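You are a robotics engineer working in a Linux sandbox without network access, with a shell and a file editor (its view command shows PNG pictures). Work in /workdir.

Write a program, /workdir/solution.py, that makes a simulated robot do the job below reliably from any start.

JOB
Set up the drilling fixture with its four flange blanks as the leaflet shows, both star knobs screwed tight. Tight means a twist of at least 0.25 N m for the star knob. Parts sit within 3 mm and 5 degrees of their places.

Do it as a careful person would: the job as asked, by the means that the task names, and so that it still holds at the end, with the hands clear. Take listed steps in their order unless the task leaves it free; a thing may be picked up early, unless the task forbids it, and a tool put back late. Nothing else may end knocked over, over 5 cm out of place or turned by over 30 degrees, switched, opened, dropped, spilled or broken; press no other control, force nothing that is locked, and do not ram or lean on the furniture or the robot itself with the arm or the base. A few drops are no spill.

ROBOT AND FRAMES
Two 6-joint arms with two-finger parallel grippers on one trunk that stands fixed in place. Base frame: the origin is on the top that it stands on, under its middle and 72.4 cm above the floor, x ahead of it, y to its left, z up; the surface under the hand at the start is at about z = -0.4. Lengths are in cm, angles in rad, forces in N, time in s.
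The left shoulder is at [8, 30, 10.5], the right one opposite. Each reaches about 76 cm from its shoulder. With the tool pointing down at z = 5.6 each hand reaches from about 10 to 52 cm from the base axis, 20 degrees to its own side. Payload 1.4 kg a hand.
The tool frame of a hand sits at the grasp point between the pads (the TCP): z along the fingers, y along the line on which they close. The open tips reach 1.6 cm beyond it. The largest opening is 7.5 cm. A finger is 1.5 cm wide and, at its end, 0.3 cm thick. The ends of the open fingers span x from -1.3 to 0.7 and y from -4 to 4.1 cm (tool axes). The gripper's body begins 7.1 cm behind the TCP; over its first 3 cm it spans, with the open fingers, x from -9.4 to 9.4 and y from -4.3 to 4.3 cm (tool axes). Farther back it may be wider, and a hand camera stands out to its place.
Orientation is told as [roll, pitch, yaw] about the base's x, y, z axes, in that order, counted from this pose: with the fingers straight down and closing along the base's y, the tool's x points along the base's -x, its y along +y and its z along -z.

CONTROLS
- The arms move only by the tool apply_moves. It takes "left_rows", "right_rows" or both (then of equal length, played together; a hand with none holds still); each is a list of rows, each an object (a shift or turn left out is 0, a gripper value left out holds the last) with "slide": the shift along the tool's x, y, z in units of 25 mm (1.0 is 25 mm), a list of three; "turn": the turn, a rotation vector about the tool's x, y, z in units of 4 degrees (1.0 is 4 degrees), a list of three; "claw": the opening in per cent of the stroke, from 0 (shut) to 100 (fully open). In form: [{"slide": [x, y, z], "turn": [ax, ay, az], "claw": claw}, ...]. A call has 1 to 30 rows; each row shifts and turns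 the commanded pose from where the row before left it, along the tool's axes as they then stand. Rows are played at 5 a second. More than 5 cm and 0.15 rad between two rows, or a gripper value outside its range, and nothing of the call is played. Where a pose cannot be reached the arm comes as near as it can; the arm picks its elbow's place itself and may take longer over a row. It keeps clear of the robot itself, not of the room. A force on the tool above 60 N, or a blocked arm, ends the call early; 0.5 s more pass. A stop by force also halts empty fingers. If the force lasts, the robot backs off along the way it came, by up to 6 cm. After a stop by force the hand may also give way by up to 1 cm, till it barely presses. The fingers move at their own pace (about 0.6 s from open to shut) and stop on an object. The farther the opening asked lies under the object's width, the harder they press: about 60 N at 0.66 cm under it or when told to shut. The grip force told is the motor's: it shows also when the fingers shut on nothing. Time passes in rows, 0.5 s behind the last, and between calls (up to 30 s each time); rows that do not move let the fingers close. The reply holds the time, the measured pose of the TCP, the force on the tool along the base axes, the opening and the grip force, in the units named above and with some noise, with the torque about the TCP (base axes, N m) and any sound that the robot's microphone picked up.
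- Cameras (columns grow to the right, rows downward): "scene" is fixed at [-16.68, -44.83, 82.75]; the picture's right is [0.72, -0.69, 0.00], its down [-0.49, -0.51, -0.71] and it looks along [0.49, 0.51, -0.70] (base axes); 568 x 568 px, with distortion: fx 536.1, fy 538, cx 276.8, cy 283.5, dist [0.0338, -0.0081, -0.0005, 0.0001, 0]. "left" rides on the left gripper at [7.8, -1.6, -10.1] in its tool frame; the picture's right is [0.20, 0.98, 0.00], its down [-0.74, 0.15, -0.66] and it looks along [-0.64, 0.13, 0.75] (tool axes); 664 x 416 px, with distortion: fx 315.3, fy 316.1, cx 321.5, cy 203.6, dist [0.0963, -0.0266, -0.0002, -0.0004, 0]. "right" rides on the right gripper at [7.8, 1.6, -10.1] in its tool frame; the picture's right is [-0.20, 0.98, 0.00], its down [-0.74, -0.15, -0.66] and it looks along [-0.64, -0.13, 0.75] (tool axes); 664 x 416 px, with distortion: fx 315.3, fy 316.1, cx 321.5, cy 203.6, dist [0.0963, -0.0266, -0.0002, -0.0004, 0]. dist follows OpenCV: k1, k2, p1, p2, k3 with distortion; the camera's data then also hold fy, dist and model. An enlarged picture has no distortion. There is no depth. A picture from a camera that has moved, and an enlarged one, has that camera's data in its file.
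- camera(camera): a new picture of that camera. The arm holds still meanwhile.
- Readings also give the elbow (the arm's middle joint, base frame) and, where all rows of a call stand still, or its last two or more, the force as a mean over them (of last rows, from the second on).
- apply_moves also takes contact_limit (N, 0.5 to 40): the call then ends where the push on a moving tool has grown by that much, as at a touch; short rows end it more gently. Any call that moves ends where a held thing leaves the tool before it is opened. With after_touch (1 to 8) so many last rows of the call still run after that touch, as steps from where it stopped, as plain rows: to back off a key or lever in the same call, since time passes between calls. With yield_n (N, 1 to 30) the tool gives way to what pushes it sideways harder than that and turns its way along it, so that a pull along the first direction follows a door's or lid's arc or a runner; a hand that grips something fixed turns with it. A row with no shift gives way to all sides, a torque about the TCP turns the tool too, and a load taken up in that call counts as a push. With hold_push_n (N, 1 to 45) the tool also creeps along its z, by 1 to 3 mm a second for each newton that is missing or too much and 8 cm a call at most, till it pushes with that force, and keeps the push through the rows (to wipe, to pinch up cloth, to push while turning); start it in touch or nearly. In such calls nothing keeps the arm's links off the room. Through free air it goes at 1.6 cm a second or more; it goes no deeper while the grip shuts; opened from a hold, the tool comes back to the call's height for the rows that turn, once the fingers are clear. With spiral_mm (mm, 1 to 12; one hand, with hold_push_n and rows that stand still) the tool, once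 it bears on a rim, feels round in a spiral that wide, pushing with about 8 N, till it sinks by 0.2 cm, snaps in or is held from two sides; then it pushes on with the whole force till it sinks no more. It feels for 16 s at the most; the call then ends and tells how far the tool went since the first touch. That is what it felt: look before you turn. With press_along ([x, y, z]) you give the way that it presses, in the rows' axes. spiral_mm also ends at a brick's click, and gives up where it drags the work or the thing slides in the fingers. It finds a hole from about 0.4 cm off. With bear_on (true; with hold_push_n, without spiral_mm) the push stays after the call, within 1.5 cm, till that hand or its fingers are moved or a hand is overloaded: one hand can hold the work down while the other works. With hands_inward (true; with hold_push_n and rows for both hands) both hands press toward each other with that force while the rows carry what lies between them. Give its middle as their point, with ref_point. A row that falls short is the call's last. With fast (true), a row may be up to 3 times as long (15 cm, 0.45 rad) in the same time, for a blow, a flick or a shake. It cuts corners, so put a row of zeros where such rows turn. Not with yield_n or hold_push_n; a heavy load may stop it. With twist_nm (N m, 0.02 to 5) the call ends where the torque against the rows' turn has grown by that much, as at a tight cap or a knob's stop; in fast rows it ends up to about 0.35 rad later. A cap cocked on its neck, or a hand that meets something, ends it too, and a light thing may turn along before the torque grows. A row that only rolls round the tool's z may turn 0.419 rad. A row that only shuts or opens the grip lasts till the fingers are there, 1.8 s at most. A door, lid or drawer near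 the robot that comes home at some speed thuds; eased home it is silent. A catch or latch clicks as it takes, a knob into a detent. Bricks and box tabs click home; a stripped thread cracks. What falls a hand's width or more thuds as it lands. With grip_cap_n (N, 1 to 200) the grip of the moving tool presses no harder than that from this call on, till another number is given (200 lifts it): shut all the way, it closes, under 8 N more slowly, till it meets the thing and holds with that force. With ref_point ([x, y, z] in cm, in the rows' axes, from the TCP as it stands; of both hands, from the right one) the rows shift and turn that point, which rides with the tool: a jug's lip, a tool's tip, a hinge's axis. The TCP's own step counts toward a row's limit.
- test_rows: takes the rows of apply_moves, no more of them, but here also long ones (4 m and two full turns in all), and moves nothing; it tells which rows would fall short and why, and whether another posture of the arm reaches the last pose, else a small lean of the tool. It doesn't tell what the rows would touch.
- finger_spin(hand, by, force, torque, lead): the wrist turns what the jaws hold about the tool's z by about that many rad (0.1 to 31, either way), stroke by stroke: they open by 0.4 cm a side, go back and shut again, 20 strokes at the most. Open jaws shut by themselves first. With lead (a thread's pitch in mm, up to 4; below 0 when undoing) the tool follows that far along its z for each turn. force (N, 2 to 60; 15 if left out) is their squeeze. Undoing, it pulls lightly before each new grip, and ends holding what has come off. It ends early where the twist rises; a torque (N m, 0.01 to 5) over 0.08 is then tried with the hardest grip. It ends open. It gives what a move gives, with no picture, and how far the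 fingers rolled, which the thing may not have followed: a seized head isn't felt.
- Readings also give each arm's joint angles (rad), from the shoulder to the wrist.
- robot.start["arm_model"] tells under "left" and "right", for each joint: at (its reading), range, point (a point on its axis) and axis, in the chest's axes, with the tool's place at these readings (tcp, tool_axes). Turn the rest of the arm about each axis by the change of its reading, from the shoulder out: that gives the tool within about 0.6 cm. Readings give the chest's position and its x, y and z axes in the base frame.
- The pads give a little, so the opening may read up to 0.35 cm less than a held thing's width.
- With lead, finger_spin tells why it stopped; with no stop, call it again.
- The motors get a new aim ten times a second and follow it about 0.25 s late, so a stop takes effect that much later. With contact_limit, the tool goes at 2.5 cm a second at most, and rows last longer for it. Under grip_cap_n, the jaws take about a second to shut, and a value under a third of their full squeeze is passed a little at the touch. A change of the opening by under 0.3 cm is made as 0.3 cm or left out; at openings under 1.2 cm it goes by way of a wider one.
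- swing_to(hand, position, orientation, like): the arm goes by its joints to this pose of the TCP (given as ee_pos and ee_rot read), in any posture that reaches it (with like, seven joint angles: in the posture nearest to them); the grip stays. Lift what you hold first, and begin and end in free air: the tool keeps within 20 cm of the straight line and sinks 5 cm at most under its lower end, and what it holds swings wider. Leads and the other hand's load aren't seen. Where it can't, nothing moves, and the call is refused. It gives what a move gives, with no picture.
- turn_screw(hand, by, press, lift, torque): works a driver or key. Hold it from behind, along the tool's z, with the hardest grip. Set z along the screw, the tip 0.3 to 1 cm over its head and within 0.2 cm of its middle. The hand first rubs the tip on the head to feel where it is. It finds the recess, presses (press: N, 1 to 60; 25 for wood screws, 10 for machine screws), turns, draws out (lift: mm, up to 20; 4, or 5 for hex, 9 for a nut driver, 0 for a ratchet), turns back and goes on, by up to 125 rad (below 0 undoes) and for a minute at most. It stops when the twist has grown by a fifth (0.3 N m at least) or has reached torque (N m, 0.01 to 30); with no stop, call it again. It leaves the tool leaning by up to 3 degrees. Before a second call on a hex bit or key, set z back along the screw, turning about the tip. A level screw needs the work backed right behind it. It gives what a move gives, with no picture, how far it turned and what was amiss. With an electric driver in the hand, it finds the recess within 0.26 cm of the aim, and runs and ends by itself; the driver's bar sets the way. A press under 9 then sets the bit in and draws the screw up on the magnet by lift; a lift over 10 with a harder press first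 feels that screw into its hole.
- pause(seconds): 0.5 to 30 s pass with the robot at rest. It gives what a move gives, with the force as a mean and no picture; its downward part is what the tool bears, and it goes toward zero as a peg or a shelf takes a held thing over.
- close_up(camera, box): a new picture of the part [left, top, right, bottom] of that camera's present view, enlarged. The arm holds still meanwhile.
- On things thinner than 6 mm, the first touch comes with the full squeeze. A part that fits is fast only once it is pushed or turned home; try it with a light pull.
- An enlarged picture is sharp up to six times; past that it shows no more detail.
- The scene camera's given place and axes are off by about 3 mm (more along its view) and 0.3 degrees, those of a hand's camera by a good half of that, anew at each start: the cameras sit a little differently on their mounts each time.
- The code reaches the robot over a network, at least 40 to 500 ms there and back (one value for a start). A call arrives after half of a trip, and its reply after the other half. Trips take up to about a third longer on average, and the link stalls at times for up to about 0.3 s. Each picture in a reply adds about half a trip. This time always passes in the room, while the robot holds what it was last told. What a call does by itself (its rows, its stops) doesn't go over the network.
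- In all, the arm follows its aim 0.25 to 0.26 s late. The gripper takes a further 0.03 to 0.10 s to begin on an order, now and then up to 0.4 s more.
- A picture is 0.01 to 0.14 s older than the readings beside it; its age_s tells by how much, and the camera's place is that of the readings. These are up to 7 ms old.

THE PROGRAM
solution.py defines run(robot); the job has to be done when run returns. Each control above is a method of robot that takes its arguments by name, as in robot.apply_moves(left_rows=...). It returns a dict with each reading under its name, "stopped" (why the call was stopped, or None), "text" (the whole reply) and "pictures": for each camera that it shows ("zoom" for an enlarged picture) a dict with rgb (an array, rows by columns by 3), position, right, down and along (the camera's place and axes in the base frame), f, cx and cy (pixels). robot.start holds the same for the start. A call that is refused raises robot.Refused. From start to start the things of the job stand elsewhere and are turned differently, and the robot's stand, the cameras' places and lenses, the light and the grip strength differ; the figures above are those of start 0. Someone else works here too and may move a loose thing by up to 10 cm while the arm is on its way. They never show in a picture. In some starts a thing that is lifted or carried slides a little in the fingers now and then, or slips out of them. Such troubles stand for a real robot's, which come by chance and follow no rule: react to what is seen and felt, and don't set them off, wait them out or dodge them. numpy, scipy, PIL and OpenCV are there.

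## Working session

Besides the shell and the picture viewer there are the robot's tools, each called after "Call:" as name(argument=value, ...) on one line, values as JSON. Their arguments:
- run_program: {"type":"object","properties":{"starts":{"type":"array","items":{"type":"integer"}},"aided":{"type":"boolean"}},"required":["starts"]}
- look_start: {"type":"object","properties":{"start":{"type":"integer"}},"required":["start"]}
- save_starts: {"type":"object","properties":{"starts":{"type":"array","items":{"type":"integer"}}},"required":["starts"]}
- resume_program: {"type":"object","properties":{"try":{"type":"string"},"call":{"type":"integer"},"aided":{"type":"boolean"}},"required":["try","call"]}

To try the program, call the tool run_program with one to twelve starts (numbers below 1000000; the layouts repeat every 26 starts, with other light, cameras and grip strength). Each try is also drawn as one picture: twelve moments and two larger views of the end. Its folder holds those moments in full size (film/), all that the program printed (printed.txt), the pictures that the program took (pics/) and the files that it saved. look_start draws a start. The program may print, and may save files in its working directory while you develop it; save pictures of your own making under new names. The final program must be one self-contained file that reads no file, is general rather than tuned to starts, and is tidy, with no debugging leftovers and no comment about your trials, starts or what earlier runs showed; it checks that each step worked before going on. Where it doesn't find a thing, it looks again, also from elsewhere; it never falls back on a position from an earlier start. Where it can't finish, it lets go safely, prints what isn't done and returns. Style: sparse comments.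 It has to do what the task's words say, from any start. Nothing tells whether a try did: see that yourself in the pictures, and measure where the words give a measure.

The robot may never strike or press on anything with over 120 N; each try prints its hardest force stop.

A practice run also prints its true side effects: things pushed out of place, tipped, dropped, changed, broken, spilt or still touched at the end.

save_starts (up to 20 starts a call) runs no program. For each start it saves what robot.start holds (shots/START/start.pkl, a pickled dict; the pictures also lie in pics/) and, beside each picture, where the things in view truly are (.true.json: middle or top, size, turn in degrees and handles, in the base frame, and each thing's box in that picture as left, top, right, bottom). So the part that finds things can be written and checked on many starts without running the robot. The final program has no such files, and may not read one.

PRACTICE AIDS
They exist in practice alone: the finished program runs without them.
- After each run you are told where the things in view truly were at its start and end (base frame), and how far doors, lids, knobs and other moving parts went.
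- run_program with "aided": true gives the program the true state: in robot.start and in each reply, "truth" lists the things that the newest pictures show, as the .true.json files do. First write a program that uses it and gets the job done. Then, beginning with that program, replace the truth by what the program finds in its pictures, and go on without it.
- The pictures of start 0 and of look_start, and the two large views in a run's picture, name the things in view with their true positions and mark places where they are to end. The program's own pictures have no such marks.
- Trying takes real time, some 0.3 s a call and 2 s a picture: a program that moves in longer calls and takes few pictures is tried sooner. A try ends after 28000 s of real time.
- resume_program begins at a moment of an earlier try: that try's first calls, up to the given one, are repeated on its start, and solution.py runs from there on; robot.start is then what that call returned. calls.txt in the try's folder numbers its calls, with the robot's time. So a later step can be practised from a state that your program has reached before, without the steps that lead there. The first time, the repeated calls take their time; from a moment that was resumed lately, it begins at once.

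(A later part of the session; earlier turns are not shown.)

```bash
cd /workdir && wc -l src/*.py exp/*.py && cat src/10_base.py src/20_kin.py src/25_clear.py
```

```text
    94 src/10_base.py
    81 src/20_kin.py
    92 src/25_clear.py
   163 src/30_shapes.py
    42 src/35_parts.py
   174 src/40_view.py
    67 src/50_room.py
    62 src/55_calib.py
   323 src/60_arm.py
    73 src/65_find.py
   193 src/70_spot.py
   165 src/75_survey.py
   124 src/80_plan.py
   172 src/85_handle.py
    21 src/90_job.py
    64 exp/dbg.py
    41 exp/e1.py
    55 exp/e2.py
    48 exp/e3.py
    47 exp/e4.py
    40 exp/e5.py
    30 exp/e6.py
    22 exp/e7.py
    16 exp/e8.py
    18 exp/state.py
  2227 total
"""Sets up the drilling fixture as its leaflet shows. Lengths are in cm, angles in rad."""
import contextlib
import copy
import functools
import itertools
from types import SimpleNamespace

import cv2
import numpy as np
from scipy import ndimage
from scipy.optimize import linear_sum_assignment
from scipy.spatial import ConvexHull
from scipy.spatial.distance import cdist
from scipy.spatial.transform import Rotation

PI = np.pi
DEG = PI / 180
EX, EY, EZ = np.eye(3)
norm = np.linalg.norm


# ---------------------------------------------------------------- geometry

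def unit(v):
    v = np.asarray(v, float)
    return v / np.maximum(norm(v, axis=-1, keepdims=True), 1e-12)


def wrap(angle, period=2 * PI):
    return (angle + period / 2) % period - period / 2


def rot(vector):
    return cv2.Rodrigues(np.asarray(vector, float))[0]


def rotvec(R):
    return Rotation.from_matrix(R).as_rotvec()


def about(axis, angle):
    """Rotation matrices about the coordinate axis 0, 1 or 2 for any array of angles."""
    c, s = np.cos(angle), np.sin(angle)
    i, j = (axis + 1) % 3, (axis + 2) % 3
    R = np.zeros(np.shape(angle) + (3, 3))
    R[..., axis, axis] = 1
    R[..., i, i] = R[..., j, j] = c
    R[..., j, i], R[..., i, j] = s, -s
    return R


def turn_onto(a, b):
    """The smallest rotation that takes direction a to direction b."""
    axis = np.cross(a, b)
    return rot(unit(axis) * np.arctan2(norm(axis), np.dot(a, b)))


def angle_between(a, b):
    return np.arctan2(norm(np.cross(a, b)), np.dot(a, b))


def frame(p=(0, 0, 0), R=np.eye(3)):
    p = np.asarray(p, float)
    T = np.zeros(np.broadcast_shapes(p.shape[:-1], R.shape[:-2]) + (4, 4))
    T[..., :3, :3], T[..., :3, 3], T[..., 3, 3] = R, p, 1
    return T


def inverse(T):
    R = np.swapaxes(T[..., :3, :3], -1, -2)
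    return frame(-(R @ T[..., :3, 3:])[..., 0], R)


def apply(T, points):
    return np.asarray(points, float) @ T[:3, :3].T + T[:3, 3]


def shifted(T, by):
    return frame(T[..., :3, 3] + by, T[..., :3, :3])


def blend(A, B, s):
    R = A[:3, :3] @ rot(s * rotvec(A[:3, :3].T @ B[:3, :3]))
    return frame(A[:3, 3] + s * (B[:3, 3] - A[:3, 3]), R)


def difference(A, B):
    """Shift and turn that lead from pose A to pose B, in A's axes."""
    D = inverse(A) @ B
    return np.r_[D[:3, 3], rotvec(D[:3, :3])]


def nudged(T, step):
    return T @ frame(step[:3], rot(step[3:6]))


# ---------------------------------------------------------------- kinematics

TOOL_DOWN = np.diag([-1.0, 1.0, -1.0])
MOVING_JOINTS = [0, 1, 3, 4, 5, 6]


class Kinematics:
    """One arm, with joints counted as base yaw, three pitches, wrist swing and wrist roll."""
    SHOULDER, UPPER, FORE, FORE_BEND, WRIST = 2.0, 26.402, 25.223, 0.2402, 7.40
    TCP = np.array([4.41, 0.0, 16.63])

    def __init__(self, model, chest):
        axes = np.array(model['axis'])
        self.base = np.array([*model['point'][0][:2], model['point'][1][2]]) + np.round(chest, 1)
        self.sign = np.array([np.sign(axes[0, 2]), 1, 1, 1, -np.sign(axes[0, 2]), -np.sign(axes[0, 2])])
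        self.zero = np.array([0, 0, 0, 0, PI / 2, 0])
        ends = np.array([self.from_reading(end) for end in np.array(model['range']).T])
        self.low, self.high = ends.min(0), ends.max(0)

    def from_reading(self, angles):
        return (np.asarray(angles)[MOVING_JOINTS] - self.zero) * self.sign

    def to_reading(self, q):
        return np.insert(q * self.sign + self.zero, 2, 0.0).tolist()

    def links(self, q):
        """Frames of the upper arm, the forearm, the wrist and the tool."""
        q = np.asarray(q, float)
        yaw = about(2, q[..., 0])
        upper = frame(self.base + self.SHOULDER * yaw[..., 0], yaw @ about(1, q[..., 1]))
        fore = frame(upper[..., :3, 3] + self.UPPER * upper[..., :3, 2],
                     yaw @ about(1, q[..., 1] + q[..., 2] - self.FORE_BEND))
        wrist = frame(fore[..., :3, 3] + self.FORE * fore[..., :3, 2],
                      yaw @ about(1, q[..., 1:4].sum(-1) - PI))
        R = wrist[..., :3, :3] @ about(0, q[..., 4]) @ about(2, q[..., 5]) @ TOOL_DOWN
        tool = frame(wrist[..., :3, 3] - self.WRIST * wrist[..., :3, 2] + R @ self.TCP, R)
        return upper, fore, wrist, tool

    def tool(self, q):
        return self.links(q)[3]

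    def axes(self, q):
        """A point on each joint's axis, and the axis."""
        upper, fore, wrist, tool = self.links(q)
        centre = wrist[:3, 3] - self.WRIST * wrist[:3, 2]
        points = np.array([self.base, upper[:3, 3], fore[:3, 3], wrist[:3, 3], centre, centre])
        return points, np.array([EZ, upper[:3, 1], upper[:3, 1], upper[:3, 1], wrist[:3, 0], -tool[:3, 2]])

    def jacobian(self, q, point):
        points, axes = self.axes(q)
        return np.hstack([np.cross(axes, point - points), axes]).T

    def weight_torques(self, q):
        upper, fore, wrist, tool = self.links(q)
        points, axes = self.axes(q)
        centres = [apply(upper, (0, 0, 13)), apply(fore, (0, 0, 13)), apply(wrist, (2, 0, -5)),
                   apply(tool, (-4.41, 0, -13)), apply(tool, (-3.9, 0, -7))]
        arms = np.array(centres)[:, None] - points
        moments = np.tril(arms[..., 0] * axes[:, 1] - arms[..., 1] * axes[:, 0], 1)
        return 0.0981 * np.array([1.3, 1.0, 0.45, 0.35, 0.7]) @ moments

    def solve(self, T):
        """Joint angles for tool poses, and how far they stay from their limits (below 0: out of reach)."""
        R = T[..., :3, :3]
        w = T[..., :3, 3] - R @ self.TCP - self.base
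        yaw = np.arctan2(w[..., 1], w[..., 0])
        M = about(2, -yaw) @ R @ TOOL_DOWN
        pitch = np.arctan2(M[..., 0, 2], M[..., 2, 2])
        swing = -np.arcsin(np.clip(M[..., 1, 2], -1, 1))
        roll = np.arctan2(M[..., 1, 0], M[..., 1, 1])
        r = np.hypot(w[..., 0], w[..., 1]) - self.SHOULDER + self.WRIST * np.sin(pitch)
        z = w[..., 2] + self.WRIST * np.cos(pitch)
        cosine = (r * r + z * z - self.UPPER ** 2 - self.FORE ** 2) / (2 * self.UPPER * self.FORE)
        bend = np.arccos(np.clip(cosine, -1, 1))
        upper = np.arctan2(r, z) - np.arctan2(self.FORE * np.sin(bend), self.UPPER + self.FORE * np.cos(bend))
        fore = bend + self.FORE_BEND
        q = np.stack([yaw, upper, fore, pitch + PI - upper - fore, swing, roll], -1)
        room = np.minimum(q - self.low, self.high - q).min(-1)
        return q, np.minimum(room, bend - 0.2 - np.maximum(cosine - 1, 0))


# ---------------------------------------------------------------- clearance

def beads(a, b, radius, count):
    return np.c_[np.linspace(a, b, count), np.full(count, radius)]


FINGER_SECTIONS = [(1.6, -0.7, 0.3), (0.8, -1.3, 0.42), (0, -1.9, 0.56), (-1.1, -2.8, 0.75), (-2.6, -4.3, 1.35),
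                   (-4.1, -5.9, 2.0), (-5.1, -9.5, 2.4)]
FINGER = np.vstack([beads((0.6, y, z), (rear, y, z), 0, int(2.2 - rear / 1.4))
                    for z, rear, thickness in FINGER_SECTIONS for y in (0, thickness)])
PALM = np.vstack([beads((x, -3.1, -7.4), (x, 3.1, -7.4), 1.45, 4) for x in (-0.7, -4.5, -8.4)] +
                 [beads((-4.41, 0, -11), (-4.41, 0, -17), 3.2, 3), beads((0, 0, -10.5), (5, 0, -10.5), 1.6, 3),
                  beads((7.9, -1.6, -10.6), (7.9, 1.6, -10.6), 1.85, 2)])
LINKS = [np.vstack([beads((0, 0, 0), (0, 0, 22), 4.2, 6), [0, 0, 26.4, 5.2]]),
         np.vstack([[-5, 0, 5, 5], beads((-4.5, 0, 8), (0, 0, 25.2), 3.8, 6)]),
         np.array([[0, 0, -3, 3.6], [4.5, 0, -3, 3.2], [6.5, 0, -7.4, 3.9]])]
HAND_ROUGHLY = np.array([[-4.4, 0, -14, 4], [-4.4, 0, -6.5, 7.8], [0, 0, -1.5, 5.6], [2, 0, -11, 2.5], [7, 0, -10.6, 3.8]])
FINGER_RIDGES = [[(0.57, 0.26, 1.6), (0.59, 0.73, -1.11), (0.62, 1.74, -3.6)],
                 [(0.57, 0.26, 1.6), (0.57, 0, 1.6), (-0.57, 0, 1.6), (-2.32, 0, -0.6), (-4.64, 0.2, -3)]]


def finger_pieces(opening):
    """Corners of convex pieces that cover the fingers and the gripper's body."""
    sections = [(1.7, -0.62, 0.33), (-1.1, -2.9, 0.84), (-4.6, -6.5, 2.45), (-7, -9.5, 2.6)]
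    corners = np.array([[(x, y + opening / 2, z) for x in (0.68, rear) for y in (-0.07, thickness)]
                        for z, rear, thickness in sections])
    pieces = [np.vstack(pair) * [1, side, 1] for pair in zip(corners, corners[1:]) for side in (1, -1)]
    return pieces + [np.array(list(itertools.product((1, -9), (-6, 6), (-5.5, -8))))]


def carried(solid, pose):
    hull = solid.hull[::len(solid.hull) // 24 + 1]
    return placed(pose, np.c_[hull, np.zeros(len(hull))])


def hand_beads(opening):
    finger = FINGER + [0, opening / 2, 0, 0]
    return np.vstack([finger, finger * [1, -1, 1, 1], PALM])


def placed(T, spheres):
    """Spheres (x, y, z, radius) carried along by any array of poses."""
    centres = spheres[:, :3] @ np.swapaxes(T[..., :3, :3], -1, -2) + T[..., None, :3, 3]
    return np.concatenate([centres, np.broadcast_to(spheres[:, 3:], centres.shape[:-1] + (1,))], -1)


class Block:
    """A box with three half sides, or a cylinder with a radius and a half height."""

    def __init__(self, pose, half):
        self.pose, self.half, self.reach = pose, np.array(half, float), norm(half)

    def moved(self, T):
        return Block(T @ self.pose, self.half)

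    def distance(self, points):
        p = (points - self.pose[:3, 3]) @ self.pose[:3, :3]
        if len(self.half) == 2:
            p = np.stack([np.hypot(p[..., 0], p[..., 1]), p[..., 2]], -1)
        beyond = abs(p) - self.half
        return norm(np.maximum(beyond, 0), axis=-1) + np.minimum(beyond.max(-1), 0)


def column(radius, low, high, at=(0, 0)):
    return Block(frame([*at, (low + high) / 2]), (radius, (high - low) / 2))


def slab(length, width, low, high, at=(0, 0)):
    return Block(frame([*at, (low + high) / 2]), (length / 2, width / 2, (high - low) / 2))


def clearance(spheres, blocks, enough=4.0):
    """For each set of spheres, its least distance from the blocks."""
    flat = spheres.reshape(-1, 4)
    gaps = np.full(len(flat), enough)
    for block in blocks:
        offset = flat[:, :3] - block.pose[:3, 3]
        near = np.einsum('ij,ij->i', offset, offset) < (block.reach + enough + flat[:, 3]) ** 2
        gaps[near] = np.minimum(gaps[near], block.distance(flat[near, :3]) - flat[near, 3])
    return gaps.reshape(spheres.shape[:-1]).min(-1)


def gap_between(spheres, others):
    apart = cdist(spheres.reshape(-1, 4)[:, :3], others[:, :3]) - others[:, 3]
    return (apart.min(1).reshape(spheres.shape[:-1]) - spheres[..., 3]).min(-1)


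POLE = np.vstack([[0, 0, 3, 6], beads((0, 0, 8), (-15.6, 0, 55), 3.4, 17), beads((-15.6, 0, 57), (-11, 0, 66), 6.5, 3)])
STAND = [column(5.6, -1, 9), slab(9, 22, -1, 1, (5.2, 30)), slab(9, 22, -1, 1, (5.2, -30)),
         column(4.6, 0, 12, (6, 30)), column(4.6, 0, 12, (6, -30))]
```

```bash
cd /workdir && cat src/60_arm.py
```

```text
class Arm:
    """Joint angles are those that the robot reads; poses are the true ones."""
    STROKE = 7.5
    FRICTION = np.array([0.007, 0.016, 0.015, 0.013, 0.014, 0.011])
    WORKING = np.array([0, 0.5, 1.4, 1.2, 0, 0])

    def __init__(self, rig, name):
        start = rig.robot.start
        self.rig, self.room, self.name, self.other = rig, rig.room, name, None
        self.nominal = Kinematics(start['arm_model'][name], start['chest position'])
        self.side = np.sign(self.nominal.base[1])
        self.q, self.heading = self.nominal.from_reading(start[name + '_joint angles']), np.zeros(6)
        self.read(start)
        self.calibration = Calibration(self.nominal, inverse(self.nominal.tool(self.q)) @ camera_pose(start['pictures'][name]))
        self.true = self.calibration.kinematics
        self.command, self.claw = None, None
        self.lead = np.array([-self.FRICTION, self.FRICTION])
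        self.bias = np.zeros(6)
        self.held, self.parked = None, False
        self.rest = self.resting_postures()[0]

    def read(self, reply):
        q = self.nominal.from_reading(reply[self.name + '_joint angles'])
        tool = self.nominal.tool(q)
        R = Rotation.from_euler('xyz', reply[self.name + '_ee_rot']).as_matrix() @ TOOL_DOWN
        off = np.r_[reply[self.name + '_ee_pos'] - tool[:3, 3], rotvec(R @ tool[:3, :3].T)]
        J = self.nominal.jacobian(q, tool[:3, 3])
        q = q + J.T @ np.linalg.solve(J @ J.T + np.diag([600] * 3 + [1] * 3), off)
        self.heading = np.clip(self.heading + (q - self.q) / 0.006, -1, 1)
        self.q, self.opening = q, reply[self.name + '_opening']

    def error(self, q, heading=np.zeros(6)):
        return self.calibration.error(self.calibration.causes(q, heading)) + self.bias

    def pose(self):
        return self.true.tool(self.q + self.error(self.q, self.heading))

    def solve(self, poses):
        """Rough joint angles for any array of poses, and their distance from the limits."""
        q, room = self.true.solve(poses)
        q = q - self.error(self.WORKING)
        bend = np.where(room < -0.15, room, q[..., 2] - Kinematics.FORE_BEND - 0.22)
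        return q, np.minimum(np.minimum(q - self.true.low, self.true.high - q).min(-1), bend)

    def joints_for(self, pose):
        true = self.true.solve(pose)[0]
        q = true - self.error(self.q, self.heading)
        return true - self.error(q, np.clip(self.heading + (q - self.q) / 0.006, -1, 1))

    def shape(self):
        beads_ = [hand_beads(self.opening)]
        return np.vstack(beads_ + ([carried(self.held.solid, self.held.pose)] if self.held else []))

    def spheres(self, q):
        links = self.true.links(q + self.error(self.WORKING))
        return np.concatenate([placed(T, shape) for T, shape in zip(links, LINKS + [HAND_ROUGHLY])], -2)

    def body_clearance(self, joints, blocks, shape=PALM, other=None):
        """How far the links stay from the blocks, and links and hand from the rest of the robot."""
        upper, fore, wrist, tool = self.true.links(joints + self.error(self.WORKING))
        links = np.concatenate([placed(upper, LINKS[0][-1:]), placed(fore, LINKS[1]), placed(wrist, LINKS[2])], -2)
        robot = np.vstack([POLE + [*self.room.origin, 0], self.other.spheres(self.other.rest if other is None else other)])
        own = clearance(placed(inverse(upper) @ tool, shape), [column(4.5, -3, 30)])
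        outer = gap_between(np.concatenate([links, placed(tool, shape)], -2), robot) - 0.5
        return np.min([clearance(links, blocks), outer, own], axis=0)

    def clearance(self, joints, shape, blocks, other=None):
        hand = placed(self.true.tool(joints + self.error(self.WORKING)), shape)
        return np.minimum(clearance(hand, blocks), self.body_clearance(joints, blocks, shape, other))

    def rows_to(self, path):
        rows, last = [], self.command
        for q in path:
            tools = self.nominal.tool(np.linspace(last, q, 6))
            moves = np.array([difference(a, b) for a, b in zip(tools, tools[1:])])
            count = int(5 * max(norm(moves[:, :3], axis=1).max() / 4.6, norm(moves[:, 3:], axis=1).max() / 0.14)) + 1
            between = np.linspace(last, q, count + 1)
            tools = self.nominal.tool(between)
            for a, b, end in zip(tools, tools[1:], between[1:]):
                d = difference(a, b)
                rows.append(({'slide': (d[:3] / 2.5).tolist(), 'turn': (d[3:] / DEG / 4).tolist()}, end))
            last = q
        return rows

    def swing(self, q):
        tool = self.nominal.tool(q)
        angles = Rotation.from_matrix(tool[:3, :3] @ TOOL_DOWN).as_euler('xyz')
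        self.rig.call('swing_to', hand=self.name, position=tool[:3, 3].tolist(), orientation=angles.tolist(),
                      like=self.nominal.to_reading(q))
        self.command = q

    def play(self, path, opening=None, still=3, **options):
        """Commands the joints through the path; returns why the robot stopped early, if it did."""
        rows = self.rows_to([*path] + [path[-1]] * still)
        if opening is not None:
            rows[0][0]['claw'] = float(np.clip(100 * opening / self.STROKE, 0, 100))
        for first in range(0, len(rows), 30):
            batch, ends = zip(*rows[first:first + 30])
            reply = self.rig.call('apply_moves', **{self.name + '_rows': list(batch)}, **options)
            self.command = ends[-1]
            if reply['stopped']:
                self.swing(self.q)
                return reply['stopped']
        return None

    def led(self, path):
        """The commands that draw the joints along the path against their friction."""
        way = np.clip(np.diff(np.vstack([self.q, path]), axis=0) / 0.001, -1, 1)
        commands = path + self.lead.mean(0) + way * (self.lead[1] - self.lead[0]) / 2
        return np.clip(commands, self.true.low + 0.002, self.true.high - 0.002)

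    def move(self, path, opening=None):
        """Takes the joints through free air, and learns from where they stop how far to lead them."""
        start, last = self.q, np.diff(np.vstack([self.q, path]), axis=0)[-1]
        stopped = self.play(self.led(np.array(path)), opening)
        if stopped or abs(self.q - path[-1]).max() > 0.12:
            raise Trouble('the %s arm fell short: %s' % (self.name, stopped))
        for j in np.flatnonzero(abs(last) > 0.001):
            share = 0.35 if abs(self.q[j] - start[j]) > 0.0015 else 0.7
            self.lead[int(last[j] > 0), j] += share * np.clip(path[-1][j] - self.q[j], -0.008, 0.008)
        self.lead = np.clip(self.lead, np.outer([-2.2, 0.2], self.FRICTION), np.outer([-0.2, 2.2], self.FRICTION))

    def line(self, poses, step):
        path = []
        for a, b in zip([self.pose(), *poses], poses):
            d = difference(a, b)
            count = int(max(norm(d[:3]) / step, norm(d[3:]) / 0.12)) + 1
            path += [self.joints_for(blend(a, b, (k + 1) / count)) for k in range(count)]

    def glide(self, poses, step=1.0, free=True):
        """Takes the hand along straight lines through the poses."""
        path = self.line(poses, step)
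        if free:
            self.move(path)
        elif self.play(self.led(path)):
            raise Trouble('the %s hand was stopped' % self.name)

    def settle(self, pose, allowed):
        self.glide([pose], 0.4)
        for _ in range(3):
            if norm(self.pose()[:3, 3] - pose[:3, 3]) > allowed:
                step = self.joints_for(pose) - self.q
                self.move([self.q + step * (abs(step) * [35, 35, 30, 22, 16, 4] > allowed / 2)])

    def grip(self, opening, **options):
        self.play([self.q + self.lead.mean(0)], opening, **options)

    def route(self, goal, shape):
        """Joint waypoints to the goal that keep clear of everything."""
        blocks = self.room.blocks()
        ends = np.array([self.q, goal])
        tips = self.true.tool(ends)[:, :3, 3]
        allowed = self.clearance(ends, shape, blocks, self.other.q) - 0.1

        @functools.lru_cache(None)
        def is_free(a, b):
            joints = np.linspace(a, b, int(abs(np.subtract(a, b)) @ [22, 22, 16, 10, 8, 6]) + 3)[1:]
            away = cdist(self.true.tool(joints)[:, :3, 3], tips)
            needed = np.minimum((allowed + 0.15 * away).min(1), 2.0)
            return (self.clearance(joints, shape, blocks, self.other.q) >= needed).all()

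        def retreats(q):
            raised = [q + [0, -up, fold, 0, 0, 0] for up, fold in
                      ((0, 0), (0.12, 0), (0.25, 0), (0.4, 0), (0.1, -0.3), (0.45, 0.3), (0.8, 0.6))]
            raised.append([q[0], -0.1, 1.4, 1.3, 0, q[5]])
            return [tuple(q)] + [tuple(np.clip(r, self.true.low + 0.03, self.true.high - 0.03)) for r in raised[1:]
                                 if r[2] > 0.5]

        paths = [(tuple(self.q), a, b, tuple(goal)) for a in retreats(self.q) for b in retreats(goal)]
        for path in sorted(paths, key=lambda p: abs(np.diff(p, axis=0)).max(1).sum()):
            if all(is_free(a, b) for a, b in zip(path, path[1:])):
                return np.array([b for a, b in zip(path[:2], path[1:3]) if a != b and b != path[3]] + [goal])
        raise Trouble('no free way for the %s arm' % self.name)

    def travel(self, goal, opening=None):
        self.parked = False
        shape = self.shape() if opening is None else np.vstack([self.shape(), hand_beads(opening)])
        path = self.route(goal, shape)
        before = np.vstack([self.q, path])[-2]
        easing = goal + (before - goal) * min(0.5, 0.03 / max(abs(before - goal).max(), 1e-6))
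        self.bias = np.zeros(6)
        self.move(np.vstack([path[:-1], easing, goal]), opening)

    def resting_postures(self):
        """Postures out of the way, those that hide the least of the table first."""
        spots = np.array([(x, y, 0) for x in range(8, 60, 4) for y in range(-62, 63, 4)], float)
        weights = np.exp(-((spots[:, 0] - 35) / 22) ** 2 - (spots[:, 1] / 45) ** 2)
        eye = self.rig.scene.pose[:3, 3]

        def cost(q):
            spheres = self.spheres(q)
            offsets = spheres[:, :3] - eye
            hidden = (norm(offsets, axis=1) ** 2 - (unit(spots - eye) @ offsets.T) ** 2 < spheres[:, 3] ** 2).any(1)
            return weights @ hidden + 3 * abs(q[0])

        return sorted((np.array([self.side * yaw, shoulder, 1.55 - shoulder, 1.3, 0, 0])
                       for yaw in (0.9, 1.3, 1.7, 2.1) for shoulder in (-0.3, 0.3)), key=cost)

    def park(self):
        self.travel(self.rest)
        self.parked = True

    def viewpoints(self, point, near, far, count=300):
        """Postures from which the hand camera looks down at the point."""
        rng = self.rig.random
        bearing = np.arctan2(*(point - self.true.base)[1::-1])
        pitch, swing, roll = rng.uniform([-0.75, -0.5, -1.9], [0.45, 0.5, 1.9], (count, 3)).T
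        R = about(2, bearing) @ about(1, pitch) @ about(0, swing) @ about(2, roll) @ TOOL_DOWN
        mount = self.calibration.mount
        sight = mount[:3, :3] @ unit([0, -0.33, 1])
        aims = mount[:3, 3] + rng.uniform(near, far, (count, 1)) * sight
        joints, room = self.solve(frame(point - (R @ aims[..., None])[..., 0], R))
        joints = joints[(room > 0.06) & ((R @ sight)[:, 2] < -0.62)]
        return joints[self.clearance(joints, self.shape(), self.room.blocks() + [slab(400, 400, -9, 4.5)]) > 2]

    def masked(self, view):
        for piece in finger_pieces(self.opening):
            view.hide(apply(view.pose @ inverse(self.calibration.mount), piece))
        self.rig.mask_robot(view, [self.other])
        return view

    def outlook(self, q):
        """What the hand camera would have in view in a posture."""
        view = blank_view(self.rig.robot.start['pictures'][self.name])
        view.pose = self.true.tool(q + self.error(q)) @ self.calibration.mount
        return self.masked(view)

    def look(self, point=None, radius=0):
        """A picture of all that the hand camera sees, or of the surroundings of a point."""
        return self.masked(self.rig.picture(self.name, self.pose() @ self.calibration.mount, point, radius))

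    def calibrate_mount(self, views):
        lines = [(np.array(line) + [0, self.opening / 2, 0]) * [1, side, 1] for line in FINGER_RIDGES for side in (1, -1)]
        ridges, mount = Ridges(lines, 0.2), self.calibration.given_mount
        views = [View(view.rgb, view.f, view.centre, mount) for view in views]
        fit = fit_edges(lambda x: [(view, nudged(mount, x), ridges, np.eye(4), ()) for view in views],
                        Calibration.SIGMA[3:9], 6)
        if fit.score > 0.5:
            self.calibration.add_mount(fit)

    def sight_plate(self, view, learn=True):
        """Corrects the view and the calibration by the plate that it shows."""
        things = fixture(self.room.plate)
        covers = self.room.fitted + ([Thing(self.held.kind, self.pose() @ self.held.pose)] if self.held else [])
        doubt = np.sqrt(np.diag(self.calibration.doubt(self.q)))
        camera = turned_onto(view, things) if doubt[3:].max() > 0.8 * DEG else view.pose
        span = view.f * np.clip(2.5 * doubt[3:].max(), 0.012, 0.025)
        fit = fit_edges(lambda x: staged(view, nudged(camera, x), things, covers), 5 * doubt, span)
        if fit.score < 0.45 or fit.count < 25:
            return None
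        view.pose = nudged(camera, fit.x)
        if learn:
            self.calibration.add(self.q, self.heading, view.pose, fit.spread)
            self.bias = np.zeros(6)
        camera, scatter = self.pose() @ self.calibration.mount, 4 * Calibration.SCATTER
        step = scatter @ np.linalg.solve(scatter + fit.spread / 4, difference(camera, view.pose))
        J = self.true.jacobian(self.q + self.error(self.q, self.heading), camera[:3, 3])
        self.bias = self.bias + np.linalg.solve(J, np.kron(np.eye(2), camera[:3, :3]) @ step)
        return fit

    def calibrate(self):
        views = []
        choices = list(self.viewpoints(self.room.plate[:3, 3], 22, 44, 600)[:120])
        for _ in range(12):
            if len(views) == 6 or not choices:
                break
            gains = [np.linalg.slogdet(self.calibration.doubt(q))[1] - 0.5 * abs(q - self.q).max() for q in choices]
            with contextlib.suppress(Trouble):
                self.travel(choices.pop(int(np.argmax(gains))), self.STROKE)
                view = self.look()
                if self.sight_plate(view):
                    views.append(view)
        if len(views) < 3:
            raise Trouble('the %s hand camera cannot make out the plate' % self.name)
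        self.calibrate_mount(views[:3])
        return views


class Rig:
    def __init__(self, robot):
        self.robot, self.room, self.random = robot, Room(), np.random.default_rng(0)
        self.scene = blank_view(robot.start['pictures']['scene'])
        self.arms = [Arm(self, 'left'), Arm(self, 'right')]
        self.arms[0].other, self.arms[1].other = self.arms[::-1]

    def call(self, control, **arguments):
        try:
            reply = getattr(self.robot, control)(**arguments)
        except self.robot.Refused as refusal:
            raise Trouble('%s was refused: %s' % (control, refusal))
        for arm in self.arms:
            if arm.name + '_ee_pos' in reply:
                arm.read(reply)
        return reply

    def picture(self, camera, pose, point=None, radius=0):
        whole = self.robot.start['pictures'][camera]
        size = np.array(whole['rgb'].shape[1::-1], float)
        box = np.r_[0, 0, size]
        if point is not None:
            local = apply(inverse(pose), point)
            half = np.minimum(max(whole['f'] * radius / max(local[2], 1), size[0] / 12), size / 2)
            middle = np.clip([whole['cx'], whole['cy']] + whole['f'] * local[:2] / max(local[2], 1), half, size - half)
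            box = np.r_[np.ceil(middle - half), np.floor(middle + half)]
        zoom = self.call('close_up', camera=camera, box=box.tolist())['pictures']['zoom']
        return View(zoom['rgb'], zoom['f'], (zoom['cx'], zoom['cy']), pose)

    def mask_robot(self, view, arms):
        spheres = np.vstack([POLE + [*self.room.origin, 0]] + [arm.spheres(arm.q) for arm in arms])
        for centre, radius in zip(spheres[:, :3], spheres[:, 3] + 0.7):
            view.hide(centre + circle(radius, 0, 9)[0] @ turn_onto(EZ, unit(centre - view.pose[:3, 3])).T)

    def overlook(self, point=None, radius=0):
        view = self.picture('scene', self.scene.pose, point, radius)
        self.mask_robot(view, self.arms)
        return view

    def use(self, arm):
        if not arm.other.parked:
            arm.other.park()
```

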